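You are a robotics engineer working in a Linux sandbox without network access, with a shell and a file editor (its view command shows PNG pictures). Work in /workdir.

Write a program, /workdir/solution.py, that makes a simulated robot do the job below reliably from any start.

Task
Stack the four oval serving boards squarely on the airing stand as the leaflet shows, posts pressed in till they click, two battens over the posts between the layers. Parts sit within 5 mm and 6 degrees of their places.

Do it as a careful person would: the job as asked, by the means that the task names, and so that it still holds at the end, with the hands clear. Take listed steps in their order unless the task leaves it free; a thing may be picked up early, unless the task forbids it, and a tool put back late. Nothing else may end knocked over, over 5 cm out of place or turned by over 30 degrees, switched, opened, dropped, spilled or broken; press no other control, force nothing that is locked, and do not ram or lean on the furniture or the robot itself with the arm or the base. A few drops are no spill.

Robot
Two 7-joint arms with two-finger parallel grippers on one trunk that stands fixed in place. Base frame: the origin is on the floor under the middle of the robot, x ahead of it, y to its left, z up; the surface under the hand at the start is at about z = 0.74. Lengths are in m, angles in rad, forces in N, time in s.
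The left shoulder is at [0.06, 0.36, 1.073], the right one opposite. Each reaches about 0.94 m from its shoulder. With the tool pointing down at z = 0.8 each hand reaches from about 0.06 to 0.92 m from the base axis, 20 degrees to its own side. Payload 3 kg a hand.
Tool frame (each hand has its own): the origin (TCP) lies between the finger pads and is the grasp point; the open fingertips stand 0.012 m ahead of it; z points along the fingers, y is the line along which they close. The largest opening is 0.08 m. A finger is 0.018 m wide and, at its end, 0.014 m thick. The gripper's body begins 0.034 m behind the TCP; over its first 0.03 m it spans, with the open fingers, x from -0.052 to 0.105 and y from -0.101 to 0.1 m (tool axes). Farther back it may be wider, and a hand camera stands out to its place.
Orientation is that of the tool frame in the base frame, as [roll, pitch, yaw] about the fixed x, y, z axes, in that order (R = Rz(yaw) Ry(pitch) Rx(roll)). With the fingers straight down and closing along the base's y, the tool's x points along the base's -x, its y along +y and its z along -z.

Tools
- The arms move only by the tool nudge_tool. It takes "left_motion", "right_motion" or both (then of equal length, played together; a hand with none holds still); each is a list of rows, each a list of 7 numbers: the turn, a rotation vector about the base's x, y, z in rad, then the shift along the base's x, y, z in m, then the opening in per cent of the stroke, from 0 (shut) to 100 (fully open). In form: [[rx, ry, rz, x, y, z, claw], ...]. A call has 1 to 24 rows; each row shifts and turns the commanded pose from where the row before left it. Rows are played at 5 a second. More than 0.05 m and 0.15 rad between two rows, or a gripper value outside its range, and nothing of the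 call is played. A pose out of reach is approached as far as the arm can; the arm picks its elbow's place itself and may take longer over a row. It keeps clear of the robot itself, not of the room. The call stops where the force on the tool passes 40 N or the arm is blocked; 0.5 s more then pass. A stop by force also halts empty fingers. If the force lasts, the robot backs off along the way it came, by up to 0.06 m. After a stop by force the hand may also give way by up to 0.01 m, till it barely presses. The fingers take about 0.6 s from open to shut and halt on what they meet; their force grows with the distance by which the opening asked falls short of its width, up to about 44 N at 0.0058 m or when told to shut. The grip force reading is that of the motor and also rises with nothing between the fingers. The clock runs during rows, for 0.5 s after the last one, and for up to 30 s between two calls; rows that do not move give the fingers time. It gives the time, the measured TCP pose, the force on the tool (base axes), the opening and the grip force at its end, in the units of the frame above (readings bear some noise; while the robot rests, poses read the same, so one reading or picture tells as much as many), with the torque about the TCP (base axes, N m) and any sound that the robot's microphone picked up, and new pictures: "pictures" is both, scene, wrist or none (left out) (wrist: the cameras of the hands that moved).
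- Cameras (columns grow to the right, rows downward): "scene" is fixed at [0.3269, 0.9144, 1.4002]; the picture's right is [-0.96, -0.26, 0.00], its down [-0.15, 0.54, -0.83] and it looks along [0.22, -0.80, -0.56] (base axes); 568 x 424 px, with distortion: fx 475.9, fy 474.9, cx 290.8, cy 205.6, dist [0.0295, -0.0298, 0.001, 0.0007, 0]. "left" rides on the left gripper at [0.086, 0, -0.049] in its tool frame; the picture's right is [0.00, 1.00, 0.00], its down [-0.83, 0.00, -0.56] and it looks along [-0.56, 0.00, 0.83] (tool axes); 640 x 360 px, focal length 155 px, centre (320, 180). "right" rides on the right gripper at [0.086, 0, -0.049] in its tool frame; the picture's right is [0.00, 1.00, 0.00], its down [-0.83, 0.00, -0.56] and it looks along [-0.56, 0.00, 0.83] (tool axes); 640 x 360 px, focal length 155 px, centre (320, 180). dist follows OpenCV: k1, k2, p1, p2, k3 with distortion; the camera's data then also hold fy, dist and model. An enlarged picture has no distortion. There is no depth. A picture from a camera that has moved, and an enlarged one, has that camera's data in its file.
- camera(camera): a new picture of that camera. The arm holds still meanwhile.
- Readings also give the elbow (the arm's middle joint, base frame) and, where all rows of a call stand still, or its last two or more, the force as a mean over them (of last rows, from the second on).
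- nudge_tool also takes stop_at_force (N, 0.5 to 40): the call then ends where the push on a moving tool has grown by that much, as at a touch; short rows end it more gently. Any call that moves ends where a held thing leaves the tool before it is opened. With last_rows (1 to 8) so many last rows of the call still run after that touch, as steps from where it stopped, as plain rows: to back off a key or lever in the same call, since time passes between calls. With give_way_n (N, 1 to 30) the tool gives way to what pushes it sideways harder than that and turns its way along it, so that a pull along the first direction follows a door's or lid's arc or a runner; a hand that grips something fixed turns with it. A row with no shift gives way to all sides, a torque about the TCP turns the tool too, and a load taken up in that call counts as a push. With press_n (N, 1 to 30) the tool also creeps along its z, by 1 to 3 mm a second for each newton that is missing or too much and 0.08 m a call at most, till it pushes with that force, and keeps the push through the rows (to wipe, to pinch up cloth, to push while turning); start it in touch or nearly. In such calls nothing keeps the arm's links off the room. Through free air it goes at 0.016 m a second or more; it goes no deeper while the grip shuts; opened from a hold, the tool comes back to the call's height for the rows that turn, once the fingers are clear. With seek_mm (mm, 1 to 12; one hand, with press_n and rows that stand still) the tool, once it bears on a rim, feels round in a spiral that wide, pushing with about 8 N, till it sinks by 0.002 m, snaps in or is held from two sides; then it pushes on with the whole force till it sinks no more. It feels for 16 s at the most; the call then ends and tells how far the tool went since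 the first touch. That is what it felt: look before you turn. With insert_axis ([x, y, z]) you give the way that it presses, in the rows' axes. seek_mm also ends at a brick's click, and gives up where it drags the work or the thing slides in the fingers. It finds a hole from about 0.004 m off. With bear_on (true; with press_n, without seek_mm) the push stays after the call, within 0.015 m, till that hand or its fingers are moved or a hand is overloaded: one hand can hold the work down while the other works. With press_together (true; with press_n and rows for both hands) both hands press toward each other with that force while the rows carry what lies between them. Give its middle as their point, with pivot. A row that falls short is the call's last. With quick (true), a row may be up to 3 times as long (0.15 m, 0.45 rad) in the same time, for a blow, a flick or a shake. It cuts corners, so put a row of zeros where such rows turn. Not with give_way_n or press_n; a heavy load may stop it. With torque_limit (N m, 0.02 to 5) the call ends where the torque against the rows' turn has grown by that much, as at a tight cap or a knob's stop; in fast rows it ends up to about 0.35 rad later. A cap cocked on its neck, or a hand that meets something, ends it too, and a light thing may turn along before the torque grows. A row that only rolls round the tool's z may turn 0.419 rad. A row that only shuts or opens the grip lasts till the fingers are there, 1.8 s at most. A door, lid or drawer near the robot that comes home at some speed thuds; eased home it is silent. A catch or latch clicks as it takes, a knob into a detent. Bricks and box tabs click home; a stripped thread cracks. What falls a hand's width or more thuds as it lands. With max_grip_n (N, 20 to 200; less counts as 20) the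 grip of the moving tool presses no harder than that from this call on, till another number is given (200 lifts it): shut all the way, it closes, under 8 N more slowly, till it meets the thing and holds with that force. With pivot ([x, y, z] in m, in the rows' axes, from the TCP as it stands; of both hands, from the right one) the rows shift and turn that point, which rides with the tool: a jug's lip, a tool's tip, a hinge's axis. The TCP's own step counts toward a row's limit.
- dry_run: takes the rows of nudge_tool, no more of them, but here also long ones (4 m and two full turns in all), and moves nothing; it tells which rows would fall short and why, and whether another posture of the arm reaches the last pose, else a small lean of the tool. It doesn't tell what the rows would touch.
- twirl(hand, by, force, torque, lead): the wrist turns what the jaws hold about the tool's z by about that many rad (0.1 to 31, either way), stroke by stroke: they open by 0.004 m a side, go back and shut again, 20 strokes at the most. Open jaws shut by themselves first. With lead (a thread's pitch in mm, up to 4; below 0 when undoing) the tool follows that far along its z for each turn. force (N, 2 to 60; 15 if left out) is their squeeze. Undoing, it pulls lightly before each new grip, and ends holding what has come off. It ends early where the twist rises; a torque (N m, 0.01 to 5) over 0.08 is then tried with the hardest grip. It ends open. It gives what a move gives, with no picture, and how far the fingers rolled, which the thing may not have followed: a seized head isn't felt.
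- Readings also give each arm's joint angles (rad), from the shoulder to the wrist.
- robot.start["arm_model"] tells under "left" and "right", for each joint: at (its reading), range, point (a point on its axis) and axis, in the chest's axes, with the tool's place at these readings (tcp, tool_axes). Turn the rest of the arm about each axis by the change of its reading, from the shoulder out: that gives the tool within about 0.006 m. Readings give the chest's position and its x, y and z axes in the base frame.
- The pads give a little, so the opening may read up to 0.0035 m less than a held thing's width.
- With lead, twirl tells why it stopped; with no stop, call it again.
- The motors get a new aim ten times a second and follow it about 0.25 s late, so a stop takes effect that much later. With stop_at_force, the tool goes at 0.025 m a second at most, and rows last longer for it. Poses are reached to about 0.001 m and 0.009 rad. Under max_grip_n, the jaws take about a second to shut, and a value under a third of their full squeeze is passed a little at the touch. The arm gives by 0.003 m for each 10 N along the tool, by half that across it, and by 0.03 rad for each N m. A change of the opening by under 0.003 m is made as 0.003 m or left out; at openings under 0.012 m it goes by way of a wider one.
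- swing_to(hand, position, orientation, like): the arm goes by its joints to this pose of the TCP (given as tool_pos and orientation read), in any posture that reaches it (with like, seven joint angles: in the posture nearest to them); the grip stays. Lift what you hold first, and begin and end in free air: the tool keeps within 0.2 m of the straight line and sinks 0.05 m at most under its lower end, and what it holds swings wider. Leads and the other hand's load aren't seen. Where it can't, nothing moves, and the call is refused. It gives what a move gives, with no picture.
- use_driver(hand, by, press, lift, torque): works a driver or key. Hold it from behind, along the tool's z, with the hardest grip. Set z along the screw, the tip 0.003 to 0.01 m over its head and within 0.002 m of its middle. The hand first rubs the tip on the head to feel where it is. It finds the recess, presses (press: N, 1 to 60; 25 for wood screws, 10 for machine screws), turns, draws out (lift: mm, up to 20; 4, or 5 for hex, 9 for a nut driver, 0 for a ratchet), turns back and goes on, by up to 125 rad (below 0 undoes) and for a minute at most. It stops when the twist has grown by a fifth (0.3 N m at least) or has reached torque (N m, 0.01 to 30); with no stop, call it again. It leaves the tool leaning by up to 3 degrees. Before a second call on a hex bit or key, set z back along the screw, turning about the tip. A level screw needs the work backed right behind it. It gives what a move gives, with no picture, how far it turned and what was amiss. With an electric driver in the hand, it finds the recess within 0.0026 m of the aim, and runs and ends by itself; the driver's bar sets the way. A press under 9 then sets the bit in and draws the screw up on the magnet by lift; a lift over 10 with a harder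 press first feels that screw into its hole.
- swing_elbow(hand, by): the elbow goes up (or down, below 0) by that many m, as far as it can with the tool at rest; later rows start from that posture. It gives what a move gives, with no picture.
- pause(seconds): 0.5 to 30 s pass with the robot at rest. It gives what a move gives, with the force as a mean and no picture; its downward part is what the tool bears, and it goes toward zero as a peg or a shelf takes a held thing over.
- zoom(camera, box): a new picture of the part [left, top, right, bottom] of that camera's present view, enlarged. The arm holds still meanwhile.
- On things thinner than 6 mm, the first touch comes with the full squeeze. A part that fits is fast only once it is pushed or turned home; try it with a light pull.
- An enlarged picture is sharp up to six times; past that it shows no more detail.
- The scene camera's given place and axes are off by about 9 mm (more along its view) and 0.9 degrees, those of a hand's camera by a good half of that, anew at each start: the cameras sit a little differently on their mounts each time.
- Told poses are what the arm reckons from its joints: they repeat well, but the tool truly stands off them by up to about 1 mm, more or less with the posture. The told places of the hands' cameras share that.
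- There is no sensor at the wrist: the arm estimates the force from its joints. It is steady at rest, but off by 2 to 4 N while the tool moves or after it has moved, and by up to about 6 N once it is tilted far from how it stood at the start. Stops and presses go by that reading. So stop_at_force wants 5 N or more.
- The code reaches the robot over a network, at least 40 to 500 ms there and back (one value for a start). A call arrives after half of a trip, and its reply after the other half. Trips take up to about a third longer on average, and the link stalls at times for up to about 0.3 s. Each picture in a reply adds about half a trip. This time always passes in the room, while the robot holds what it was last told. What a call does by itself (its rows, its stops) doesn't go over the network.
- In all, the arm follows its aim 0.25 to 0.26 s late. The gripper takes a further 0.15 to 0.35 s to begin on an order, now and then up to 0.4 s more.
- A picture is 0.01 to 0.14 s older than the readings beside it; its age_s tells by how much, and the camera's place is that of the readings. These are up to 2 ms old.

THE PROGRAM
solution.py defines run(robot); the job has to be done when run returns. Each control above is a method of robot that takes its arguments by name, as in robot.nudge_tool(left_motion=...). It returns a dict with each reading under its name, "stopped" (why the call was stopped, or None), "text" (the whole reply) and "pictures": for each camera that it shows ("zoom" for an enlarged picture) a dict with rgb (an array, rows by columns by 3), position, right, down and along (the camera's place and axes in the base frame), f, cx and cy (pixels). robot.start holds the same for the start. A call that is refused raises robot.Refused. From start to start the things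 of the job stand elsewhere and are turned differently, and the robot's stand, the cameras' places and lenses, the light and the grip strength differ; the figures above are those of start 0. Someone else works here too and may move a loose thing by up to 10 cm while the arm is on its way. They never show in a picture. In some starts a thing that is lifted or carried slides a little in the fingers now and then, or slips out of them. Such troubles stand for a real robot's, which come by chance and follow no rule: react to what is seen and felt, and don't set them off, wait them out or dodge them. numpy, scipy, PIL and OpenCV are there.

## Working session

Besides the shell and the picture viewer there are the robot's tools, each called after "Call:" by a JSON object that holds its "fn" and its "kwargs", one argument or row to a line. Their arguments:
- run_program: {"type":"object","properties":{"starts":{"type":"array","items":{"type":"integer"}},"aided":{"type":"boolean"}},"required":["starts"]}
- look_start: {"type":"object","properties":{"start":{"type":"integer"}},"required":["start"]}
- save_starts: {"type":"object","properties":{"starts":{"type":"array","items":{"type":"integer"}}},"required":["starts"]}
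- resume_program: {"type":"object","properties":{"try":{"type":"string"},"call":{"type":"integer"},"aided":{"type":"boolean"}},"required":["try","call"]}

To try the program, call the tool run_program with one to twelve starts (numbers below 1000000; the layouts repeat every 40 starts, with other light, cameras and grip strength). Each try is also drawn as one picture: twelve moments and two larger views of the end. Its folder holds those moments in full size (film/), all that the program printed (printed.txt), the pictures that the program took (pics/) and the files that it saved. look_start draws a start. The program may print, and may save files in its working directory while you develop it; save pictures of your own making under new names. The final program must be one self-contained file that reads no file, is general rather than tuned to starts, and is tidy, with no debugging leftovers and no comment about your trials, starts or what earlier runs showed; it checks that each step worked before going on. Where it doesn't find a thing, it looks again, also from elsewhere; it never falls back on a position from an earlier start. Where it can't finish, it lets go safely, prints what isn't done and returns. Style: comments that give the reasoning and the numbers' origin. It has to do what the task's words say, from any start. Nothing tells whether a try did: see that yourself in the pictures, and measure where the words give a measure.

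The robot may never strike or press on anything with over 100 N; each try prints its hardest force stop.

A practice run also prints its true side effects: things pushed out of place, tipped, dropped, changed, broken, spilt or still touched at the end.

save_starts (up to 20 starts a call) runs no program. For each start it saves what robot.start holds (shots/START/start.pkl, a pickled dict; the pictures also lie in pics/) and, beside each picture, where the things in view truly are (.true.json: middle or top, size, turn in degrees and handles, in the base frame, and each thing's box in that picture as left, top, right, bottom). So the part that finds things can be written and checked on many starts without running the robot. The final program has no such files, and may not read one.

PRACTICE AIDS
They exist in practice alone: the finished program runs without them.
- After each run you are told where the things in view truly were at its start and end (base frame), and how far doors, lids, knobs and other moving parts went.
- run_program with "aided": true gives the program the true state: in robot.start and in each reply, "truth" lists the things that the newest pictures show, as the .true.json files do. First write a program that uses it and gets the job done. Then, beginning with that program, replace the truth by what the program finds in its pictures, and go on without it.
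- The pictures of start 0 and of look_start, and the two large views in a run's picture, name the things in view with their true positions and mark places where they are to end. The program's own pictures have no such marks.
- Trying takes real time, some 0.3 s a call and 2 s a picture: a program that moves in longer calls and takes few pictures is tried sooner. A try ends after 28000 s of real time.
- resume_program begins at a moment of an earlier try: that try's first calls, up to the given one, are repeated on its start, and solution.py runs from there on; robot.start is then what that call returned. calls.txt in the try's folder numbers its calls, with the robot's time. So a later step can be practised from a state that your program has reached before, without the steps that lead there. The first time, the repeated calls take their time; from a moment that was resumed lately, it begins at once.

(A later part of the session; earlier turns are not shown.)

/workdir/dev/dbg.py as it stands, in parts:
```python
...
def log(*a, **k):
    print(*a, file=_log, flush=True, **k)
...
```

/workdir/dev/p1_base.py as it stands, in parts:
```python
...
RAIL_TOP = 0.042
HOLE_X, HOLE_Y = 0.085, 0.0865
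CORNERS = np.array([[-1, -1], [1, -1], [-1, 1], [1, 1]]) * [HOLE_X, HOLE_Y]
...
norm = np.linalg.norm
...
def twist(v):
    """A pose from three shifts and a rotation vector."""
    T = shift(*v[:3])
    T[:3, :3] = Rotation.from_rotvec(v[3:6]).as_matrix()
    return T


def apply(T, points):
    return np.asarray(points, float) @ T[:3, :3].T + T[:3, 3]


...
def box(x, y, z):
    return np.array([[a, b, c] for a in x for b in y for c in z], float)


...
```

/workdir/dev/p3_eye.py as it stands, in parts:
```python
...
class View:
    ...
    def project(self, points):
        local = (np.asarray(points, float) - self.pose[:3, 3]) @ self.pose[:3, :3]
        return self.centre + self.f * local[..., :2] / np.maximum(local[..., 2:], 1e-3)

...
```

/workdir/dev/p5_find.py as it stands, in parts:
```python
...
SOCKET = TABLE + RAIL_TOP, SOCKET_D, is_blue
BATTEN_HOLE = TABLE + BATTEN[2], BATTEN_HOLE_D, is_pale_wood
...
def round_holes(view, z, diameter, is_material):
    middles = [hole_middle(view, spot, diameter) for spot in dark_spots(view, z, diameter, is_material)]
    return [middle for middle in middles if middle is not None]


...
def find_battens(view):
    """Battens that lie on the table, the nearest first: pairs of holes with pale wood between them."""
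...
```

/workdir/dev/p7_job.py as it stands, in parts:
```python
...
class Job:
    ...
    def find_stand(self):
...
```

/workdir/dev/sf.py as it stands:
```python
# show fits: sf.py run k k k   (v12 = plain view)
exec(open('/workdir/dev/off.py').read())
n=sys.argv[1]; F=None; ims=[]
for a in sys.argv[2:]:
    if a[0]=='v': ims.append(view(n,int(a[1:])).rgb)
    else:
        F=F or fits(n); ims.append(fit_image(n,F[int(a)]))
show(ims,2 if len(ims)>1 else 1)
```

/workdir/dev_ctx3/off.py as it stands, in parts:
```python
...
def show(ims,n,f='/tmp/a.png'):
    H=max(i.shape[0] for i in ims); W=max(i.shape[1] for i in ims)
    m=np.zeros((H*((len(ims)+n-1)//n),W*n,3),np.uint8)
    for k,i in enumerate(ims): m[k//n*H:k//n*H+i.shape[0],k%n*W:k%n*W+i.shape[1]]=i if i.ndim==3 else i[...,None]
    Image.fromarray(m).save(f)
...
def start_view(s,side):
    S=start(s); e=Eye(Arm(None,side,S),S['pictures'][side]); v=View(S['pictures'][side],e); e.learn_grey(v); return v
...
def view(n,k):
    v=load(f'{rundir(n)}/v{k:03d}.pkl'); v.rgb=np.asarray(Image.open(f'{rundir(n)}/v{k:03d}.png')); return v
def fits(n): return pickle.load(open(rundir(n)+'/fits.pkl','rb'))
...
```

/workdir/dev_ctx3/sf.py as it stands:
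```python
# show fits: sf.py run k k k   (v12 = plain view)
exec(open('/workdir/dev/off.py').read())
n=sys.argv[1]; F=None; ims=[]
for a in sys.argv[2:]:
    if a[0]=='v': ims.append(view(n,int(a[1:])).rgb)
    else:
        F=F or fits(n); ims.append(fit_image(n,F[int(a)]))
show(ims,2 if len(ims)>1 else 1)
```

Call:
{"fn": "run_program", "kwargs": {
  "starts": [1,8,10,15,28,33,35,2]
}}

```text
start 1: the program ran to its end; ended at 951 s after 506 calls; force stops 0; side effects: none; picture: runs/017_start1/film.png
truly, at the start (base frame, m): airing stand middle [0.618, 0.028, 0.761], turned -13.0 degrees; oval serving board middle [0.571, 0.354, 0.832], turned -72.0 degrees; spacer batten middle [0.482, -0.252, 0.75], turned -158.0 degrees; spacer batten middle [0.589, -0.244, 0.75], turned -166.0 degrees; oval serving board middle [0.626, 0.371, 0.832], turned -72.0 degrees; spacer batten middle [0.666, -0.24, 0.75], turned -175.0 degrees; spacer batten middle [0.741, -0.222, 0.75], turned 180.0 degrees; oval serving board middle [0.681, 0.389, 0.832], turned -72.0 degrees; spacer batten middle [0.788, -0.286, 0.75], turned -179.0 degrees; spacer batten middle [0.839, -0.288, 0.75], turned -177.0 degrees; oval serving board middle [0.737, 0.407, 0.832], turned -72.0 degrees; corner post middle [0.842, 0.228, 0.826], turned 91.0 degrees; corner post middle [0.843, 0.178, 0.826], turned 91.0 degrees; corner post middle [0.843, 0.128, 0.826], turned 91.0 degrees; corner post middle [0.844, 0.078, 0.826], turned 91.0 degrees; glass tube middle [0.645, -0.505, 0.818], turned 90.0 degrees
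truly, at the end (base frame, m): airing stand middle [0.618, 0.028, 0.761], turned -13.0 degrees; oval serving board middle [0.617, 0.03, 0.791], turned 165.0 degrees; spacer batten middle [0.535, 0.048, 0.81], turned 167.0 degrees; spacer batten middle [0.7, 0.009, 0.81], turned -13.0 degrees; oval serving board middle [0.618, 0.027, 0.829], turned 165.0 degrees; spacer batten middle [0.537, 0.049, 0.848], turned 167.0 degrees; spacer batten middle [0.701, 0.009, 0.848], turned 166.0 degrees; oval serving board middle [0.617, 0.027, 0.867], turned 165.0 degrees; spacer batten middle [0.536, 0.049, 0.886], turned 166.0 degrees; spacer batten middle [0.7, 0.008, 0.886], turned 166.0 degrees; oval serving board middle [0.619, 0.029, 0.905], turned 164.0 degrees; corner post middle [0.515, -0.036, 0.847], turned 64.0 degrees; corner post middle [0.681, -0.076, 0.847], turned 70.0 degrees; corner post middle [0.556, 0.132, 0.847], turned 81.0 degrees; corner post middle [0.721, 0.092, 0.847], turned 86.0 degrees; glass tube middle [0.645, -0.505, 0.818], turned 90.0 degrees
post 1: a post has slid in the fingers
batten 3: the right arm was stopped on its way

start 8: the program ran to its end; ended at 1206 s after 569 calls; force stops 0; side effects: none; picture: runs/017_start8/film.png
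truly, at the start (base frame, m): airing stand middle [0.661, 0.169, 0.761], turned -82.0 degrees; oval serving board middle [0.695, 0.511, 0.832], turned -104.0 degrees; spacer batten middle [0.537, -0.098, 0.75], turned 165.0 degrees; spacer batten middle [0.605, -0.121, 0.75], turned -180.0 degrees; oval serving board middle [0.751, 0.497, 0.832], turned -104.0 degrees; spacer batten middle [0.653, -0.131, 0.75], turned -180.0 degrees; spacer batten middle [0.728, -0.076, 0.75], turned 175.0 degrees; oval serving board middle [0.808, 0.483, 0.832], turned -104.0 degrees; spacer batten middle [0.798, -0.115, 0.75], turned -180.0 degrees; spacer batten middle [0.846, -0.11, 0.75], turned 179.0 degrees; oval serving board middle [0.864, 0.47, 0.832], turned -104.0 degrees; corner post middle [0.829, 0.26, 0.826], turned 90.0 degrees; corner post middle [0.829, 0.21, 0.826], turned 90.0 degrees; corner post middle [0.829, 0.16, 0.826], turned 90.0 degrees; corner post middle [0.829, 0.11, 0.826], turned 90.0 degrees; glass tube middle [0.645, -0.355, 0.818], turned 90.0 degrees
truly, at the end (base frame, m): airing stand middle [0.662, 0.169, 0.761], turned -82.0 degrees; oval serving board middle [0.662, 0.169, 0.791], turned 99.0 degrees; spacer batten middle [0.65, 0.253, 0.81], turned 99.0 degrees; spacer batten middle [0.675, 0.084, 0.81], turned 98.0 degrees; oval serving board middle [0.661, 0.168, 0.829], turned 99.0 degrees; spacer batten middle [0.65, 0.253, 0.848], turned 99.0 degrees; spacer batten middle [0.675, 0.085, 0.848], turned 98.0 degrees; oval serving board middle [0.66, 0.168, 0.867], turned 98.0 degrees; spacer batten middle [0.649, 0.252, 0.886], turned 98.0 degrees; spacer batten middle [0.674, 0.084, 0.886], turned -82.0 degrees; oval serving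 board middle [0.66, 0.169, 0.905], turned 101.0 degrees; corner post middle [0.564, 0.241, 0.847], turned 87.0 degrees; corner post middle [0.588, 0.072, 0.847], turned 76.0 degrees; corner post middle [0.735, 0.266, 0.847], turned 97.0 degrees; corner post middle [0.76, 0.097, 0.847], turned 84.0 degrees; brass knob middle [0.564, -0.385, 0.752], turned 90.0 degrees
batten 5: a part is not to be seen in the fingers
batten 5: a part is not to be seen in the fingers
board 4: the fingers met something on the way down
board 4: the fingers met something on the way down
board 4: the fingers met something on the way down
board 4: the fingers met something on the way down
board 4: the fingers met something on the way down

start 10: the program ran to its end; ended at 801 s after 436 calls; force stops 0; side effects: none; picture: runs/017_start10/film.png
truly, at the start (base frame, m): airing stand middle [0.58, 0.065, 0.761], turned -115.0 degrees; oval serving board middle [0.689, 0.431, 0.832], turned -110.0 degrees; spacer batten middle [0.436, -0.222, 0.75], turned -154.0 degrees; spacer batten middle [0.57, -0.213, 0.75], turned 177.0 degrees; oval serving board middle [0.743, 0.411, 0.832], turned -110.0 degrees; spacer batten middle [0.63, -0.206, 0.75], turned -175.0 degrees; spacer batten middle [0.695, -0.259, 0.75], turned -179.0 degrees; oval serving board middle [0.798, 0.39, 0.832], turned -110.0 degrees; spacer batten middle [0.748, -0.253, 0.75], turned -179.0 degrees; spacer batten middle [0.796, -0.22, 0.75], turned -180.0 degrees; oval serving board middle [0.852, 0.37, 0.832], turned -110.0 degrees; corner post middle [0.781, 0.161, 0.826], turned 87.0 degrees; corner post middle [0.779, 0.111, 0.826], turned 87.0 degrees; corner post middle [0.777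, 0.061, 0.826], turned 87.0 degrees; corner post middle [0.775, 0.011, 0.826], turned 87.0 degrees; tea leaf basket middle [0.439, 0.755, 0.781], turned 90.0 degrees
truly, at the end (base frame, m): airing stand middle [0.58, 0.068, 0.761], turned -115.0 degrees; oval serving board middle [0.58, 0.066, 0.791], turned 65.0 degrees; spacer batten middle [0.544, -0.009, 0.81], turned -115.0 degrees; oval serving board middle [0.58, 0.069, 0.829], turned 65.0 degrees; spacer batten middle [0.617, 0.145, 0.848], turned -115.0 degrees; spacer batten middle [0.545, -0.009, 0.848], turned 65.0 degrees; oval serving board middle [0.582, 0.067, 0.867], turned 64.0 degrees; spacer batten middle [0.615, 0.145, 0.886], turned 65.0 degrees; spacer batten middle [0.544, -0.009, 0.886], turned 65.0 degrees; oval serving board middle [0.581, 0.069, 0.905], turned 66.0 degrees; corner post middle [0.537, 0.181, 0.847], turned 84.0 degrees; corner post middle [0.466, 0.027, 0.847], turned 66.0 degrees; corner post middle [0.694, 0.109, 0.847], turned 84.0 degrees; corner post middle [0.623, -0.046, 0.847], turned 76.0 degrees; glass tube middle [0.595, -0.455, 0.818], turned 90.0 degrees; brass knob middle [0.514, -0.485, 0.752], turned 90.0 degrees

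start 15: the program ran to its end; ended at 391 s after 245 calls; force stops 0; side effects: none; picture: runs/017_start15/film.png
truly, at the start (base frame, m): airing stand middle [0.585, 0.097, 0.761], turned -65.0 degrees; oval serving board middle [0.507, 0.453, 0.832], turned -95.0 degrees; spacer batten middle [0.506, -0.268, 0.75], turned 174.0 degrees; spacer batten middle [0.564, -0.2, 0.75], turned 179.0 degrees; oval serving board middle [0.565, 0.448, 0.832], turned -95.0 degrees; spacer batten middle [0.627, -0.215, 0.75], turned 176.0 degrees; spacer batten middle [0.687, -0.246, 0.75], turned -176.0 degrees; oval serving board middle [0.622, 0.442, 0.832], turned -95.0 degrees; spacer batten middle [0.74, -0.208, 0.75], turned -179.0 degrees; spacer batten middle [0.79, -0.155, 0.75], turned 1.0 degrees; oval serving board middle [0.68, 0.437, 0.832], turned -95.0 degrees; corner post middle [0.772, 0.162, 0.826], turned 91.0 degrees; corner post middle [0.773, 0.112, 0.826], turned 91.0 degrees; corner post middle [0.774, 0.062, 0.826], turned 91.0 degrees; corner post middle [0.774, 0.012, 0.826], turned 91.0 degrees; glass tube middle [0.595, -0.455, 0.818], turned 90.0 degrees
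truly, at the end (base frame, m): airing stand middle [0.585, 0.099, 0.761], turned -65.0 degrees; oval serving board middle [0.511, 0.452, 0.832], turned -95.0 degrees; spacer batten middle [0.506, -0.268, 0.75], turned 174.0 degrees; spacer batten middle [0.564, -0.2, 0.75], turned 179.0 degrees; oval serving board middle [0.569, 0.447, 0.832], turned -95.0 degrees; spacer batten middle [0.627, -0.215, 0.75], turned 176.0 degrees; spacer batten middle [0.687, -0.246, 0.75], turned -176.0 degrees; oval serving board middle [0.626, 0.442, 0.832], turned -95.0 degrees; spacer batten middle [0.74, -0.208, 0.75], turned -179.0 degrees; spacer batten middle [0.79, -0.155, 0.75], turned 1.0 degrees; oval serving board middle [0.684, 0.436, 0.832], turned -95.0 degrees; corner post middle [0.471, 0.138, 0.847], turned 77.0 degrees; corner post middle [0.543, -0.015, 0.847], turned 70.0 degrees; corner post middle [0.627, 0.212, 0.847], turned 98.0 degrees; corner post middle [0.7, 0.059, 0.847], turned 91.0 degrees; glass tube middle [0.595, -0.455, 0.818], turned 90.0 degrees
board 1: a board has slid in the fingers
board 1: a board has slid in the fingers
board 1: a board has slid in the fingers
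board 1: a board has slid in the fingers
board 1: a board has slid in the fingers
board 1: a board has slid in the fingers
Not done: board 1, squaring board 1, batten 1, seating batten 1, batten 2, seating batten 2, board 2, squaring board 2, batten 3, seating batten 3, batten 4, seating batten 4, board 3, squaring board 3, batten 5, seating batten 5, batten 6, seating batten 6, board 4, squaring board 4

start 28: the program ran to its end; ended at 275 s after 185 calls; force stops 0; side effects: bs post2 on the floor; picture: runs/017_start28/film.png
truly, at the start (base frame, m): airing stand middle [0.631, 0.148, 0.761], turned -162.0 degrees; oval serving board middle [0.564, 0.587, 0.832], turned -108.0 degrees; spacer batten middle [0.435, -0.085, 0.75], turned 169.0 degrees; spacer batten middle [0.595, -0.139, 0.75], turned 173.0 degrees; oval serving board middle [0.619, 0.568, 0.832], turned -108.0 degrees; spacer batten middle [0.677, -0.109, 0.75], turned -179.0 degrees; spacer batten middle [0.732, -0.12, 0.75], turned 180.0 degrees; oval serving board middle [0.674, 0.55, 0.832], turned -108.0 degrees; spacer batten middle [0.796, -0.17, 0.75], turned 178.0 degrees; spacer batten middle [0.844, -0.102, 0.75], turned -178.0 degrees; oval serving board middle [0.729, 0.531, 0.832], turned -108.0 degrees; corner post middle [0.856, 0.363, 0.826], turned 83.0 degrees; corner post middle [0.85, 0.313, 0.826], turned 83.0 degrees; corner post middle [0.844, 0.263, 0.826], turned 83.0 degrees; corner post middle [0.838, 0.214, 0.826], turned 83.0 degrees; glass tube middle [0.645, -0.355, 0.818], turned 90.0 degrees
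truly, at the end (base frame, m): airing stand middle [0.631, 0.148, 0.761], turned -162.0 degrees; oval serving board middle [0.564, 0.587, 0.832], turned -108.0 degrees; spacer batten middle [0.435, -0.085, 0.75], turned 169.0 degrees; spacer batten middle [0.595, -0.139, 0.75], turned 173.0 degrees; oval serving board middle [0.619, 0.568, 0.832], turned -108.0 degrees; spacer batten middle [0.677, -0.109, 0.75], turned -179.0 degrees; spacer batten middle [0.732, -0.12, 0.75], turned 180.0 degrees; oval serving board middle [0.674, 0.55, 0.832], turned -108.0 degrees; spacer batten middle [0.796, -0.17, 0.75], turned 178.0 degrees; spacer batten middle [0.844, -0.102, 0.75], turned -178.0 degrees; oval serving board middle [0.729, 0.531, 0.832], turned -108.0 degrees; corner post middle [0.577, 0.039, 0.847], turned 68.0 degrees; corner post middle [0.739, 0.092, 0.847], turned 64.0 degrees; corner post middle [0.117, 0.359, 0.007], turned 14.0 degrees; corner post middle [0.523, 0.203, 0.847], turned 76.0 degrees; brass knob middle [0.564, -0.385, 0.752], turned 90.0 degrees
post 3: a post has slid in the fingers
post 3: the left arm was stopped on its way
post 4: no post was found
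post 4: no post was found
post 4: no post was found
post 4: no post was found
post 4: no post was found
post 4: no post was found
Not done: post 4, finding the battens, board 1, squaring board 1, batten 1, seating batten 1, batten 2, seating batten 2, board 2, squaring board 2, batten 3, seating batten 3, batten 4, seating batten 4, board 3, squaring board 3, batten 5, seating batten 5, batten 6, seating batten 6, board 4, squaring board 4

start 33: the program ran to its end; ended at 238 s after 173 calls; force stops 0; side effects: none; picture: runs/017_start33/film.png
truly, at the start (base frame, m): airing stand middle [0.659, 0.2, 0.761], turned -100.0 degrees; oval serving board middle [0.592, 0.552, 0.832], turned -79.0 degrees; spacer batten middle [0.52, -0.097, 0.75], turned -178.0 degrees; spacer batten middle [0.577, -0.068, 0.75], turned 179.0 degrees; oval serving board middle [0.649, 0.563, 0.832], turned -79.0 degrees; spacer batten middle [0.639, -0.071, 0.75], turned 174.0 degrees; spacer batten middle [0.726, -0.058, 0.75], turned 172.0 degrees; oval serving board middle [0.705, 0.575, 0.832], turned -79.0 degrees; spacer batten middle [0.791, -0.065, 0.75], turned 179.0 degrees; spacer batten middle [0.846, -0.07, 0.75], turned -180.0 degrees; oval serving board middle [0.762, 0.586, 0.832], turned -79.0 degrees; corner post middle [0.831, 0.254, 0.826], turned 90.0 degrees; corner post middle [0.832, 0.204, 0.826], turned 90.0 degrees; corner post middle [0.832, 0.154, 0.826], turned 90.0 degrees; corner post middle [0.832, 0.104, 0.826], turned 90.0 degrees; glass tube middle [0.645, -0.305, 0.818], turned 90.0 degrees
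truly, at the end (base frame, m): airing stand middle [0.659, 0.2, 0.761], turned -99.0 degrees; oval serving board middle [0.592, 0.55, 0.832], turned -79.0 degrees; spacer batten middle [0.52, -0.097, 0.75], turned -178.0 degrees; spacer batten middle [0.577, -0.068, 0.75], turned 179.0 degrees; oval serving board middle [0.649, 0.563, 0.832], turned -79.0 degrees; spacer batten middle [0.639, -0.071, 0.75], turned 174.0 degrees; spacer batten middle [0.726, -0.058, 0.75], turned 172.0 degrees; oval serving board middle [0.705, 0.575, 0.832], turned -79.0 degrees; spacer batten middle [0.791, -0.065, 0.75], turned 179.0 degrees; spacer batten middle [0.846, -0.07, 0.75], turned -180.0 degrees; oval serving board middle [0.762, 0.586, 0.832], turned -79.0 degrees; corner post middle [0.587, 0.298, 0.847], turned 93.0 degrees; corner post middle [0.56, 0.13, 0.847], turned 81.0 degrees; corner post middle [0.758, 0.27, 0.847], turned 98.0 degrees; corner post middle [0.731, 0.102, 0.847], turned 85.0 degrees; tube rail middle [0.579, -0.57, 0.747], turned -89.0 degrees
board 1: the left arm finds no way to a pose
board 1: the left arm finds no way to a pose
board 1: the left arm finds no way to a pose
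board 1: the left arm finds no way to a pose
board 1: the left arm finds no way to a pose
board 1: the left arm finds no way to a pose
Not done: board 1, squaring board 1, batten 1, seating batten 1, batten 2, seating batten 2, board 2, squaring board 2, batten 3, seating batten 3, batten 4, seating batten 4, board 3, squaring board 3, batten 5, seating batten 5, batten 6, seating batten 6, board 4, squaring board 4

start 35: the program ran to its end; ended at 944 s after 500 calls; force stops 0; side effects: none; picture: runs/017_start35/film.png
truly, at the start (base frame, m): airing stand middle [0.625, 0.23, 0.761], turned -82.0 degrees; oval serving board middle [0.572, 0.58, 0.832], turned -80.0 degrees; spacer batten middle [0.449, -0.056, 0.75], turned 154.0 degrees; spacer batten middle [0.601, -0.039, 0.75], turned 173.0 degrees; oval serving board middle [0.629, 0.591, 0.832], turned -80.0 degrees; spacer batten middle [0.677, -0.079, 0.75], turned 174.0 degrees; spacer batten middle [0.738, -0.061, 0.75], turned 177.0 degrees; oval serving board middle [0.686, 0.601, 0.832], turned -80.0 degrees; spacer batten middle [0.799, -0.053, 0.75], turned 178.0 degrees; spacer batten middle [0.846, -0.07, 0.75], turned -180.0 degrees; oval serving board middle [0.743, 0.611, 0.832], turned -80.0 degrees; corner post middle [0.793, 0.283, 0.826], turned 92.0 degrees; corner post middle [0.794, 0.233, 0.826], turned 92.0 degrees; corner post middle [0.795, 0.183, 0.826], turned 92.0 degrees; corner post middle [0.797, 0.133, 0.826], turned 92.0 degrees; glass tube middle [0.645, -0.305, 0.818], turned 90.0 degrees
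truly, at the end (base frame, m): airing stand middle [0.625, 0.231, 0.761], turned -82.0 degrees; oval serving board middle [0.626, 0.231, 0.791], turned 97.0 degrees; spacer batten middle [0.613, 0.315, 0.81], turned 98.0 degrees; spacer batten middle [0.636, 0.147, 0.81], turned -82.0 degrees; oval serving board middle [0.625, 0.23, 0.829], turned 97.0 degrees; spacer batten middle [0.613, 0.315, 0.848], turned 98.0 degrees; spacer batten middle [0.637, 0.147, 0.848], turned -82.0 degrees; oval serving board middle [0.627, 0.231, 0.867], turned 97.0 degrees; spacer batten middle [0.613, 0.315, 0.886], turned 98.0 degrees; spacer batten middle [0.637, 0.146, 0.886], turned -82.0 degrees; oval serving board middle [0.624, 0.231, 0.905], turned 97.0 degrees; corner post middle [0.527, 0.303, 0.847], turned 93.0 degrees; corner post middle [0.551, 0.135, 0.847], turned 79.0 degrees; corner post middle [0.699, 0.327, 0.847], turned 102.0 degrees; corner post middle [0.723, 0.159, 0.847], turned 89.0 degrees; tube rail middle [0.579, -0.57, 0.747], turned -89.0 degrees
batten 3: the fingers met something on the way down

start 2: the program ran to its end; ended at 270 s after 199 calls; force stops 0; side effects: none; picture: runs/017_start2/film.png
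truly, at the start (base frame, m): airing stand middle [0.589, 0.163, 0.761], turned -106.0 degrees; oval serving board middle [0.661, 0.466, 0.832], turned -70.0 degrees; spacer batten middle [0.453, -0.148, 0.75], turned 154.0 degrees; spacer batten middle [0.564, -0.126, 0.75], turned -177.0 degrees; oval serving board middle [0.716, 0.487, 0.832], turned -70.0 degrees; spacer batten middle [0.624, -0.11, 0.75], turned -178.0 degrees; spacer batten middle [0.68, -0.136, 0.75], turned -177.0 degrees; oval serving board middle [0.77, 0.507, 0.832], turned -70.0 degrees; spacer batten middle [0.731, -0.154, 0.75], turned 180.0 degrees; spacer batten middle [0.782, -0.163, 0.75], turned 179.0 degrees; oval serving board middle [0.825, 0.527, 0.832], turned -70.0 degrees; corner post middle [0.779, 0.229, 0.826], turned 91.0 degrees; corner post middle [0.78, 0.179, 0.826], turned 91.0 degrees; corner post middle [0.781, 0.129, 0.826], turned 91.0 degrees; corner post middle [0.781, 0.079, 0.826], turned 91.0 degrees; glass tube middle [0.595, -0.355, 0.818], turned 90.0 degrees
truly, at the end (base frame, m): airing stand middle [0.586, 0.164, 0.761], turned -106.0 degrees; oval serving board middle [0.662, 0.466, 0.832], turned -70.0 degrees; spacer batten middle [0.453, -0.148, 0.75], turned 154.0 degrees; spacer batten middle [0.564, -0.126, 0.75], turned -177.0 degrees; oval serving board middle [0.716, 0.487, 0.832], turned -70.0 degrees; spacer batten middle [0.624, -0.11, 0.75], turned -178.0 degrees; spacer batten middle [0.68, -0.136, 0.75], turned -177.0 degrees; oval serving board middle [0.77, 0.507, 0.832], turned -70.0 degrees; spacer batten middle [0.731, -0.154, 0.75], turned 180.0 degrees; spacer batten middle [0.782, -0.163, 0.75], turned 179.0 degrees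; oval serving board middle [0.825, 0.527, 0.832], turned -70.0 degrees; corner post middle [0.527, 0.27, 0.847], turned 92.0 degrees; corner post middle [0.479, 0.107, 0.847], turned 73.0 degrees; corner post middle [0.693, 0.221, 0.847], turned 92.0 degrees; corner post middle [0.645, 0.058, 0.847], turned 82.0 degrees; glass tube middle [0.595, -0.355, 0.818], turned 90.0 degrees
post 2: a post has slid in the fingers
board 1: the left arm finds no way to a pose
board 1: the left arm finds no way to a pose
board 1: the left arm finds no way to a pose
board 1: the left arm finds no way to a pose
board 1: the left arm finds no way to a pose
board 1: the left arm finds no way to a pose
Not done: board 1, squaring board 1, batten 1, seating batten 1, batten 2, seating batten 2, board 2, squaring board 2, batten 3, seating batten 3, batten 4, seating batten 4, board 3, squaring board 3, batten 5, seating batten 5, batten 6, seating batten 6, board 4, squaring board 4
```

```bash
cd /workdir && cat > dev/lg.sh <<'E'
#!/bin/sh
# lg.sh 016_start1 before after [max] [pattern]: context round troubles
grep -B$2 -A$3 ${4:+-m$4} "TROUBLE.*$5" /workdir/runs/$1/log.txt | sed 's/<put_[a-z]*//; s/<take_[a-z]*//; s/move<travel/trav/; s/<add//' | if [ -z "$Q" ]; then sed 's/ q \[[^]]*\]//'; else cat; fi | cut -c1-${W:-200}
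E
echo == 28; dev/lg.sh 017_start28 8 32 1; echo == 15; dev/lg.sh 017_start15 3 1 3; echo == 33;  Q=1 dev/lg.sh 017_start33 5 1 1; echo == 2;  Q=1 dev/lg.sh 017_start2 4 1 1 finds
```

```text
== 28
STEP post 3
99.2 l 7 trav p [0.8432, 0.2632, 0.9477] F [-0.6, -0.9, -1.4] op 0.03 
   LOOK 19 left take_post zoom 2.7
   FIT 24 [19] fit_post share 0.84 d [ 1.2 -1.1  0. ] [0. 0. 0.] at [0.8446 0.262  0.747 ] 0.0
100.4 l 1 move<close_on p [0.8444, 0.2616, 0.9218] F [0.3, -0.2, -2.5] op 0.03 
104.1 l 12 feel<close_on 7 p [0.8439, 0.2624, 0.888] F [-0.1, -0.6, -1.0] op 0.03 
105.5 l 2 grip<close_on p [0.8439, 0.2624, 0.888] F [0.0, -0.8, -0.1] op 0.0141 
106.7 l 3 move p [0.8445, 0.2617, 0.9151] F [-0.6, -1.0, -0.2] op 0.0096 
TROUBLE a post has slid in the fingers take_post
107.7 l 2 grip<recover p [0.8444, 0.2617, 0.9151] F [-0.6, -1.3, 0.3] op 0.0093 
111.3 l 8 feel<recover 15 p [0.844, 0.262, 0.9902] F [-0.3, 0.0, -1.7] op 0.0093 
112.5 l 3 move<rise<park p [0.8441, 0.2621, 1.0896] F [-0.2, -0.2, -2.0] op 0.0093 
115.7 l SWING park<recover p [0.3801, 0.48, 1.1197] miss 0.3 op 0.0093 
119.3 l 15 trav<look_for_posts p [0.7096, 0.0469, 1.0297] F [0.9, -0.6, 1.3] op 0.0093 
   LOOK 20 left look_for_posts zoom 1.0
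121.0 l 7 trav<look_for_posts p [0.7103, 0.1573, 1.031] F [1.5, 0.4, -1.2] op 0.0 ['heard: thud', 'stopped in row 4 (left hand): the held thing left the tool; the commanded pose is now the measured on
TROUBLE the left arm was stopped on its way trav<look_for_posts
122.0 l 2 move<rise<park p [0.7102, 0.1577, 1.0894] F [0.7, -0.6, -0.9] op 0.0 
124.4 l SWING park<recover p [0.3802, 0.4799, 1.1203] miss 0.4 op 0.0 ['heard: thud']
128.2 l 15 trav<look_for_posts p [0.7103, 0.0471, 1.03] F [0.0, 0.7, -1.6] op 0.0 
   LOOK 21 left look_for_posts zoom 1.0
130.6 l 7 trav<look_for_posts p [0.7101, 0.2472, 1.0307] F [-0.7, -1.1, -1.2] op 0.0 
   LOOK 22 left look_for_posts zoom 1.0
   FIT 25 [21, 22] fit_post<find_posts<look_for_posts share 0.80 d [1.3 0.7 0. ] [0. 0. 0.] at [0.8373 0.2127 0.747 ] 0.0
132.7 l 6 trav p [0.8374, 0.2127, 0.9484] F [1.0, -1.2, -0.2] op 0.03 
   LOOK 23 left take_post zoom 2.7
   FIT 26 [23] fit_post share 0.84 d [ 1.1 -0.9  0. ] [0. 0. 0.] at [0.8384 0.2117 0.747 ] 0.0
133.8 l 1 move<close_on p [0.8384, 0.2114, 0.9241] F [-0.1, -0.6, -0.2] op 0.03 
136.8 l 12 feel<close_on 7 p [0.8382, 0.2114, 0.8885] F [0.0, -0.4, -0.8] op 0.03 
138.3 l 2 grip<close_on p [0.8383, 0.2115, 0.8886] F [-0.1, 0.2, -0.7] op 0.0138 
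139.5 l 3 move p [0.8382, 0.2121, 0.9143] F [1.9, -1.4, -1.4] op 0.0138 
142.7 l 13 trav p [0.522, 0.2028, 1.0902] F [0.4, 0.1, -0.6] op 0.0138 
   LOOK 24 left put_post zoom 2.2
   FIT 27 [24] fit<refit share 0.89 d [ 2.9 -1.3  0. ] [0.  0.  0.1] at [0.6331 0.1471 0.74  ] 18.3
   FIT 28 [24] fit<refit share 0.66 d [-0.  -0.1  0. ] [ 0.  0. -0.] at [0.6332 0.147  0.74  ] 18.3
144.7 l 5 trav p [0.5368, 0.1984, 0.9595] F [-0.8, -0.9, 0.3] op 0.0138 
149.5 l 24 feel 6 p [0.5374, 0.1984, 0.9238] F [-0.3, -0.9, -1.7] op 0.0138 ['stopped in row 21 (left hand): touch']
150.6 l 11 feel 6 p [0.5372, 0.1982, 0.9238] F [0.6, -1.5, -1.1] op 0.0138 ['stopped in row 3 (left hand): touch']
   LOOK 25 left see_peg zoom 1.0
   LOOK 26 left see_peg zoom 6.0
   FIT 29 [25, 26] see_held<see_peg share 0.93 d [ 0.5 -1.5 -0. ] [-0.   0.3 -0. ] at [0.5372 0.1967 0.9238] -18.9
== 15
200.3 l 5 move p [0.5066, 0.4284, 0.9675] F [-1.3, 1.0, -5.4] op 0.0181 
   LOOK 37 left check_board zoom 1.0
   FIT 38 [37] see_held<check_board share 0.94 d [ 0.9 -6.3  0.5] [ 0.  -0.1  2.1] at [0.5061 0.4276 0.9612] -95.6
TROUBLE a board has slid in the fingers check_board
201.5 l 2 grip<recover p [0.5066, 0.4282, 0.9673] F [-1.3, 1.1, -5.4] op 0.0181 
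--
235.1 l 5 move p [0.5074, 0.4279, 0.9673] F [-0.6, 0.2, -5.6] op 0.0181 
   LOOK 41 left check_board zoom 1.0
   FIT 40 [41] see_held<check_board share 0.94 d [ 0.5 -6.1 -0.1] [ 0.  -0.1  2. ] at [0.5074 0.4274 0.9612] -95.6
TROUBLE a board has slid in the fingers check_board
236.2 l 2 grip<recover p [0.5073, 0.4278, 0.9671] F [-1.1, 0.5, -5.8] op 0.0181 
--
269.1 l 5 move p [0.5077, 0.4275, 0.9668] F [-1.3, 0.6, -6.0] op 0.0181 
   LOOK 45 left check_board zoom 1.0
   FIT 42 [45] see_held<check_board share 0.94 d [ 1.7 -5.2  0.4] [ 0.1 -0.   0.5] at [0.5071 0.4258 0.9616] -95.6
TROUBLE a board has slid in the fingers check_board
270.3 l 2 grip<recover p [0.5077, 0.4274, 0.9667] F [-1.3, 0.5, -5.6] op 0.0181 
== 33
202.1 l 5 move p [0.5962, 0.5238, 0.9668] F [-1.0, 0.0, -3.1] op 0.0179 q [-0.3, 0.2, -0.0, 2.1, 0.4, 1.0, 1.1] 
   LOOK 39 left check_board zoom 1.0
   FIT 39 [39] see_held<check_board share 0.83 d [-0.2 -0.4  0.8] [-0.1 -0.1 -0. ] at [0.5953 0.5238 0.9664] -78.7
203.6 l 4 move<rise p [0.5966, 0.5238, 1.0894] F [-1.0, 0.1, -5.0] op 0.0179 q [-0.3, 0.1, -0.1, 1.9, 0.4, 1.2, 1.2] 
205.6 l 7 move p [0.5495, 0.3593, 1.1691] F [-0.7, -0.2, -3.5] op 0.0179 q [-0.3, -0.3, 0.1, 2.1, 0.4, 1.3, 1.5] 
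TROUBLE the left arm finds no way to a pose swing<_swung
205.6 l SWING put_board p [0.5495, 0.3593, 1.1691] miss 137.6 op 0.0179 q [-0.3, -0.3, 0.1, 2.1, 0.4, 1.3, 1.5] 
== 2
   LOOK 44 left check_board zoom 1.0
   FIT 46 [44] see_held<check_board share 0.79 d [ 0.5 -2.4  0.2] [ 0.  -0.3  0.8] at [0.672  0.4419 0.9646] -70.1
235.1 l 4 move<rise p [0.6723, 0.4425, 1.0906] F [0.2, -0.8, -2.3] op 0.0179 q [-0.3, 0.2, 0.0, 1.8, 0.4, 1.1, 1.5] 
237.0 l 6 move p [0.5494, 0.3602, 1.1706] F [-1.9, -0.2, -3.1] op 0.0179 q [-0.2, -0.3, 0.1, 2.2, 0.4, 1.2, 1.7] 
TROUBLE the left arm finds no way to a pose swing<_swung
237.0 l SWING put_board p [0.5494, 0.3602, 1.1706] miss 152.0 op 0.0179 q [-0.2, -0.3, 0.1, 2.2, 0.4, 1.2, 1.7] 
```

```bash
cd /workdir && grep MOUNT runs/01[5-7]*/log.txt | sed 's/  */ /g; s/runs.//; s/log.txt//' | sort -t_ -k2; grep -h 'FIT.*check_board' runs/017_start{1,8,10,35}/log.txt | sed 's/  */ /g; s/ at .*//; s/see_held<check_board<//' | cut -c1-100; python3 dev/sf.py 17.15 38 37
```

```text
015_start0/: MOUNT [ 0.5766 -1.202 2.6594 -5.6592 1.0092 11.6139] [7, 6, 7, 7, 6, 5]
015_start0/: MOUNT [ 4.6018 1.7393 2.7957 -1.7355 2.8876 0.7666] [5, 4, 4, 4, 4, 4]
016_start1/: MOUNT [ 0.3984 -0.4939 -5.5725 -5.0495 -1.0309 5.9214] [4, 4, 4, 4, 4, 4]
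017_start1/: MOUNT [ 0.6265 -0.3907 -4.8811 -4.4781 -0.8562 5.3149] [4, 4, 4, 4, 4, 4]
017_start1/: MOUNT [ 0.9808 3.1245 2.0956 3.4244 -11.5449 0.8175] [7, 7, 5, 5, 8, 5]
016_start10/: MOUNT [ 0.7702 -0.3938 -5.5327 5.223 3.6394 -6.6014] [4, 4, 4, 4, 4, 4]
017_start10/: MOUNT [ 2.2101 -0.4707 -2.7488 6.9243 -1.3306 -3.7427] [4, 4, 4, 4, 4, 4]
016_start10/: MOUNT [-1.0445 -1.3849 -6.465 6.212 -1.2674 4.5878] [7, 6, 6, 7, 5, 4]
017_start10/: MOUNT [-1.3733 -1.3266 -7.0608 6.2375 -0.5246 3.9682] [7, 6, 6, 7, 6, 4]
017_start15/: MOUNT [ 2.6505 0.4085 7.2695 -1.7945 -6.8729 7.4871] [9, 9, 7, 7, 6, 5]
016_start15/: MOUNT [ 4.6665 0.5008 9.7974 0.7759 -14.963 10.4517] [9, 9, 7, 7, 6, 5]
017_start15/: MOUNT [-2.9724 -3.1872 -4.7376 1.843 -0.199 8.6187] [4, 4, 4, 4, 3, 3]
016_start15/: MOUNT [-4.6064 -2.8022 -9.7113 -1.6085 5.4769 6.7656] [4, 4, 4, 4, 3, 3]
016_start19/: MOUNT [ 0.8274 0.9301 4.8728 -6.6569 -2.7658 -2.2742] [9, 9, 7, 7, 9, 8]
016_start19/: MOUNT [ 4.6954 -0.3944 1.5554 -1.0914 -4.4501 -0.897 ] [4, 4, 5, 4, 4, 5]
017_start2/: MOUNT [ 0.675 -4.3329 3.2648 5.2572 9.0433 -3.2959] [8, 8, 7, 7, 7, 7]
017_start2/: MOUNT [-1.3075 -3.5032 -1.0053 10.6937 -0.454 1.6327] [4, 4, 4, 4, 4, 4]
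016_start28/: MOUNT [ -1.0092 3.1101 0.1085 -4.6997 -5.3539 -10.6298] [5, 4, 6, 6, 5, 5]
017_start28/: MOUNT [-2.1544 4.7431 1.9425 -2.6675 8.4505 5.8682] [4, 4, 4, 4, 3, 4]
016_start28/: MOUNT [-2.6688 4.5029 2.5571 -3.1844 10.4348 4.6835] [4, 4, 4, 4, 3, 4]
017_start33/: MOUNT [ 1.9163 1.6691 -10.3623 -5.1447 -1.2539 -0.2077] [9, 9, 8, 8, 9, 8]
017_start33/: MOUNT [2.6507 2.812 3.6441 3.0541 2.966 4.1499] [4, 4, 4, 4, 4, 4]
017_start35/: MOUNT [ 0.3252 -6.0116 6.4323 -2.086 2.7698 -5.544 ] [4, 4, 4, 4, 3, 4]
017_start35/: MOUNT [ 3.8355 1.6651 -10.1478 -3.2546 0.2461 -3.6181] [6, 6, 7, 7, 8, 7]
016_start8/: MOUNT [ 6.8781 -1.725 6.5996 -0.1323 0.219 -1.2695] [4, 4, 4, 4, 4, 4]
017_start8/: MOUNT [ 7.2614 4.4348 15.5133 -2.4631 3.1477 -2.5087] [8, 8, 6, 6, 6, 7]
017_start8/: MOUNT [ 7.723 -1.2946 6.257 0.9202 -2.5365 -0.2558] [4, 4, 4, 4, 4, 4]
016_start8/: MOUNT [ 7.9566 4.4557 16.6655 -1.9254 1.2486 -1.2182] [8, 8, 6, 6, 6, 7]
 FIT 51 [46] take_board share 0.78 d [-1. -2.7 1.2] [-0. 0.1 -1. ]
 FIT 52 [47] put_board share 0.68 d [-0.1 -3.1 0.4] [ 0.1 0.1 -1.3]
 FIT 84 [60] take_board share 0.82 d [-0.6 -3.4 0.7] [ 0. 0. -1.]
 FIT 85 [61] put_board share 0.68 d [ 0.2 -2.8 0.2] [ 0.1 -0.1 -1.3]
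 FIT 116 [78] take_board share 0.80 d [-0.5 -2.4 1.3] [-0. 0.2 -0.8]
 FIT 117 [79] put_board share 0.67 d [ 0.4 -2.8 0.9] [ 0.1 0. -0.9]
 FIT 140 [93] take_board share 0.80 d [-0.5 -3. -0.2] [-0.1 0.1 -0.7]
 FIT 141 [94] put_board share 0.72 d [ 0.1 -2.7 -0.2] [-0. 0.3 -1.1]
 FIT 38 [37] take_board share 0.77 d [1.4 1. 0.9] [-0.3 -0.1 0.7]
 FIT 39 [38] put_board share 0.75 d [-0.1 0.5 1.2] [-0.3 -0.1 0.1]
 FIT 74 [52] take_board share 0.73 d [1.9 0.9 0.7] [-0.3 0.1 1.5]
 FIT 75 [53] put_board share 0.71 d [0.9 0.1 1.2] [-0.3 0. 0.9]
 FIT 97 [64] take_board share 0.84 d [-0.4 1.6 0. ] [-0.4 -0. -0.7]
 FIT 98 [65] put_board share 0.79 d [-0.4 1. 0.2] [-0.5 -0. -1. ]
 FIT 138 [105] take_board share 0.94 d [-0.9 0.6 0.9] [-0.2 -0.2 2.7]
 FIT 139 [106] put_board share 0.69 d [0.5 0.4 1.8] [-0.3 -0.2 2.9]
 FIT 43 [47] take_board share 0.89 d [ 0.6 -4. 0.8] [-0.1 -0.3 1.1]
 FIT 44 [48] put_board share 0.90 d [ 0.2 -3.6 1.1] [-0. -0.2 0.7]
 FIT 70 [59] take_board share 0.85 d [-0.1 -3.3 0.6] [-0. -0. 0.5]
 FIT 71 [60] put_board share 0.88 d [ 0.5 -3.2 0.6] [-0. -0.1 0.8]
 FIT 93 [71] take_board share 0.83 d [-0. -2.7 1.3] [ 0. -0.1 0.6]
 FIT 94 [72] put_board share 0.85 d [-0.1 -2.7 1.3] [ 0. -0.1 0.1]
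 FIT 115 [86] take_board share 0.93 d [ 0.4 -2.4 1. ] [-0. -0.2 1.9]
 FIT 116 [87] put_board share 0.93 d [ 0.4 -2.4 1.3] [ 0. -0.1 1.4]
 FIT 40 [39] take_board share 0.88 d [-0.6 -1. 1.1] [ 0. -0. 0.3]
 FIT 41 [40] put_board share 0.70 d [ 1. -0.8 0.2] [-0. 0. 0.7]
 FIT 73 [53] take_board share 0.83 d [0.2 0. 0.7] [ 0. 0. -0.1]
 FIT 74 [54] put_board share 0.69 d [ 1.2 -0.3 0. ] [-0. 0.2 0.9]
 FIT 107 [72] take_board share 0.92 d [ 0.2 -0.9 -0.1] [-0.1 -0.1 0.2]
 FIT 108 [73] put_board share 0.69 d [ 1. -0.7 -0.8] [-0.1 -0.1 0.9]
 FIT 135 [92] take_board share 0.97 d [ 0.9 -1.3 0.2] [-0.1 -0.1 0.8]
 FIT 136 [93] put_board share 0.69 d [ 0.9 -0.3 -0.4] [-0.1 -0. 1.1]
```

View /tmp/a.png

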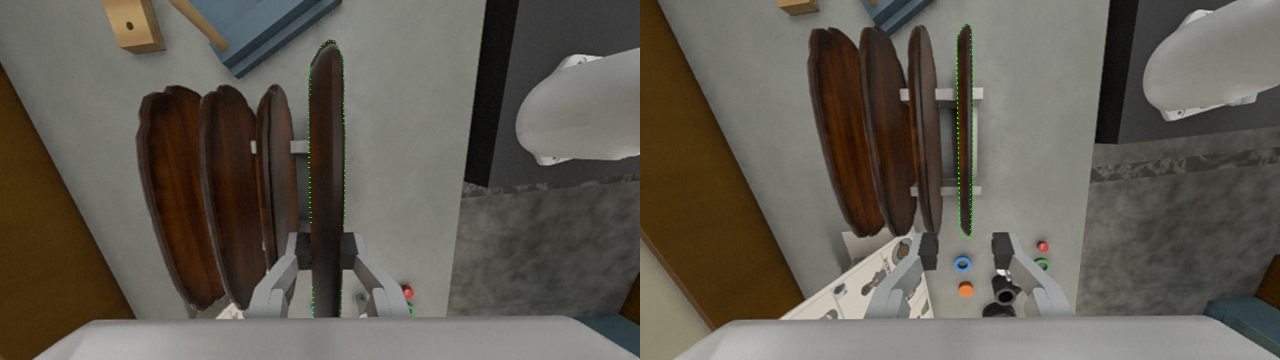

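```bash
cd /workdir && cat > /tmp/t5.py <<'E'
exec(open('/workdir/dev/off.py').read())
ims=[]
for s,side in ((0,'left'),(15,'left'),(8,'right'),(33,'right')):
    v=start_view(s,side)
    c=v.rgb[205:325,220:420]
    im=cv2.resize((255*(c/255.)**.7).astype(np.uint8),None,fx=4,fy=4,interpolation=cv2.INTER_CUBIC)
    for sg in (-1,1):
        for p in box((-.009,.009),(sg*.04,sg*.054),(.012,-.009)):
            u=(v.project(apply(v.tool,p))-[220,205]+.5)*4-.5
            cv2.circle(im,tuple(np.round(u).astype(int)),2,(0,255,0) if p[0]>0 else (255,0,0),-1)
    ims.append(im)
show(ims,2)
E
python3 /tmp/t5.py
```

```text
(no output)
```

View /tmp/a.png

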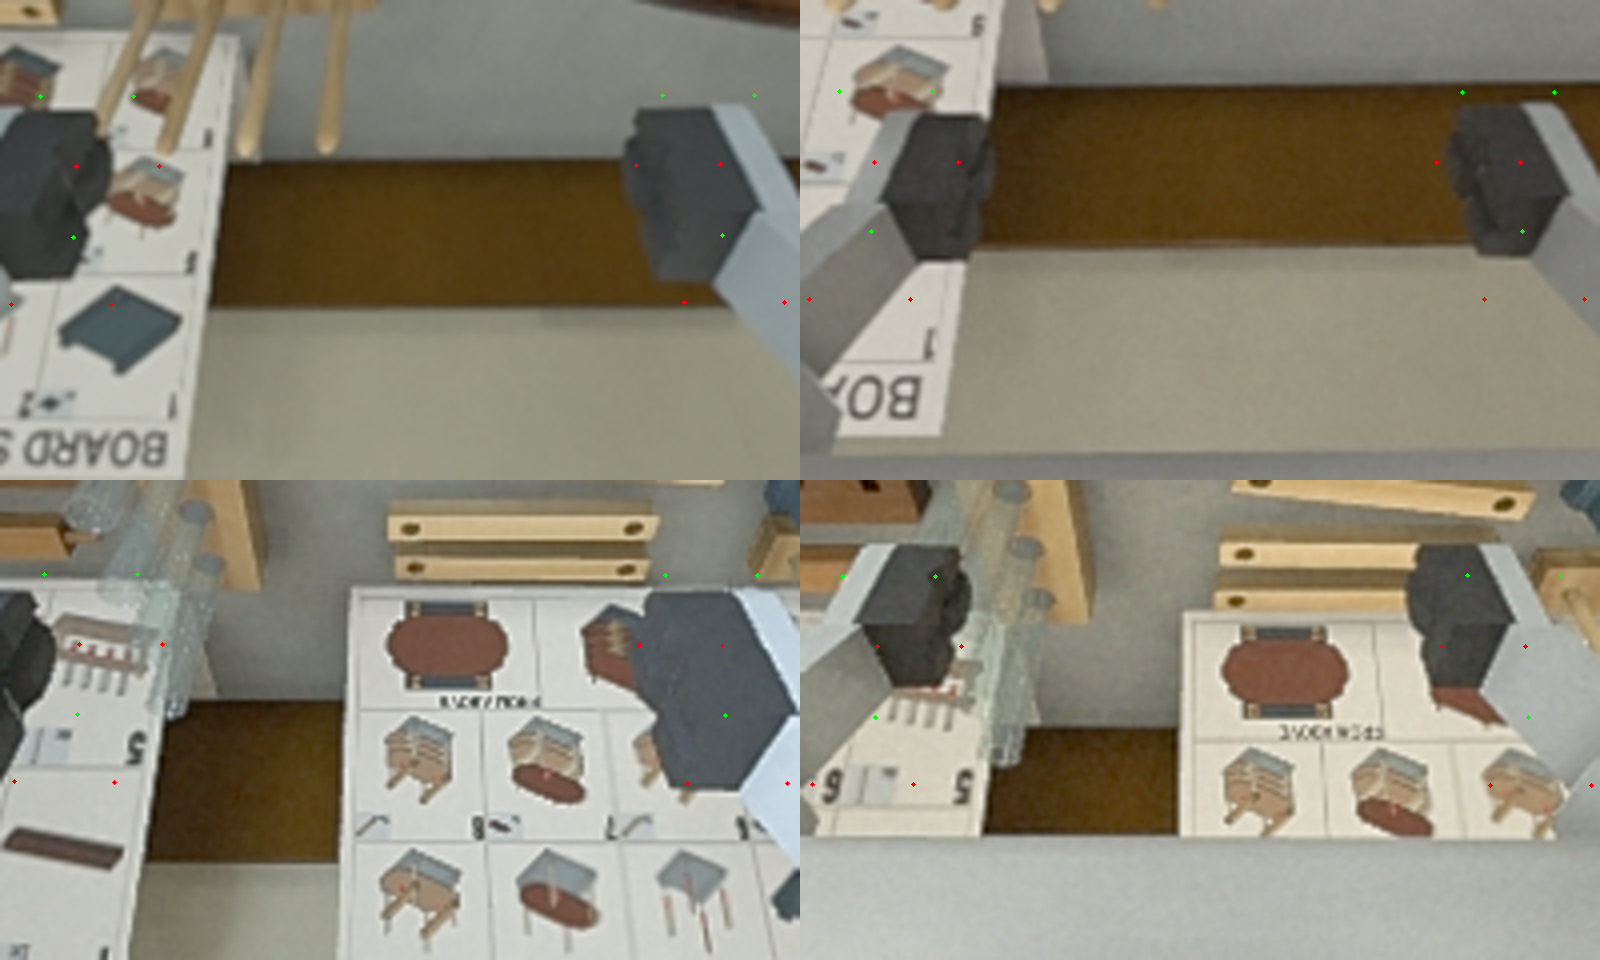

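```bash
cd /workdir && cat > /tmp/t6.py <<'E'
exec(open('/workdir/dev/off.py').read())
def fit_mount2(sightings, things, holes, start):
    n=len(things)
    def predicted(moves):
        return np.vstack([apply(pose @ twist([x, y, 0, 0, 0, a]), holes) for pose, (x, y, a) in zip(things, moves)])
    def places(view, rays, error, z):
        pose = view.told @ twist(error)
        way = rays @ pose[:3, :3].T
        return pose[:3, 3] + way * (z - pose[2, 3]) / way[:, 2:]
    rays = [(h - view.pose[:3, 3]) @ view.pose[:3, :3] for view, h in sightings]
    z=sightings[0][1][0,2]
    p=np.r_[start,np.zeros(3*n+3*len(sightings))]
    spread=np.r_[[.006]*3,[.007]*3,[.02,.02,.1]*n,[.0007]*3*len(sightings)]
    for near,loss,tol in ((.022,'soft_l1',.001),(.004,'cauchy',.0003)):
        def offsets(p):
            model=predicted(p[6:6+3*n].reshape(-1,3))
            seen=[places(v,r,p[:6],z+e[2])+e*[1,1,-1] for (v,_),r,e in zip(sightings,rays,p[6+3*n:].reshape(-1,3))]
            return (np.vstack(seen)[:,None]-model)[...,:2]
        a,b=np.nonzero(norm(offsets(p),axis=2)<near)
        r=least_squares(lambda p: np.r_[offsets(p)[a,b].ravel()/tol,p/spread],p,loss='soft_l1',x_scale=1e-3)
        p=r.x
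    return p[:6],np.median(norm(offsets(p)[a,b],axis=1)),len(a),np.std(p[6+3*n:])
def padgap(v):
    g=v.rgb.astype(np.float32).sum(2)
    return g
for run in sorted(glob.glob('runs/01[67]_*'),key=lambda d:d.split('_')[1]):
    rn=run[6:8]+'.'+run.split('start')[1]
    L=open(run+'/log.txt').read().split('\n'); F=fits(rn)
    for side,who in (('left','calibrate<find_stand'),('right','calibrate<calibrate_right')):
        ks=[int(l.split()[1]) for l in L if 'LOOK' in l and who in l]
        if not ks: continue
        V=[view(rn,k) for k in ks]; V0=view(rn,ks[0]-1)
        if side=='left': things=[find_stand(V0)]; holes=np.c_[CORNERS,[RAIL_TOP]*4]; kind=SOCKET
        else: things=find_battens(V0); holes=np.array([[-HOLE_Y,0,.01],[HOLE_Y,0,.01]]); kind=BATTEN_HOLE
        S=[(v,np.array(round_holes(v,*kind))) for v in V]; S=[s for s in S if len(s[1])>1]
        t=time.time(); e,res,n,ve=fit_mount2(S,things,holes,np.zeros(6))
        print(rn,side,(e*1000).round(1),'res %.2f n %d view %.2f t %.1f'%(res*1000,n,ve*1000,time.time()-t),len(things))
E
python3 /tmp/t6.py
```

```text
17.1 left [ 0.2 -0.2 -6.  -4.8  1.1  4.7] res 0.08 n 24 view 0.19 t 0.1 1
17.1 right [ 0.1  3.3  3.5  5.1 -7.8 -0.9] res 0.06 n 44 view 0.35 t 0.2 6
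16.1 left [ 0.1 -0.3 -6.1 -4.7  0.4  5.4] res 0.07 n 24 view 0.24 t 0.1 1Traceback (most recent call last):
  File "/tmp/t6.py", line 36, in <module>
    t=time.time(); e,res,n,ve=fit_mount2(S,things,holes,np.zeros(6))
                              ~~~~~~~~~~^^^^^^^^^^^^^^^^^^^^^^^^^^^^
  File "/tmp/t6.py", line 19, in fit_mount2
    a,b=np.nonzero(norm(offsets(p),axis=2)<near)
                        ~~~~~~~^^^
  File "/tmp/t6.py", line 16, in offsets
    model=predicted(p[6:6+3*n].reshape(-1,3))
  File "/tmp/t6.py", line 5, in predicted
    return np.vstack([apply(pose @ twist([x, y, 0, 0, 0, a]), holes) for pose, (x, y, a) in zip(things, moves)])
                            ~~~~~^~~~~~~~~~~~~~~~~~~~~~~~~~~
ValueError: matmul: Input operand 0 does not have enough dimensions (has 0, gufunc core with signature (n?,k),(k,m?)->(n?,m?) requires 1)
```

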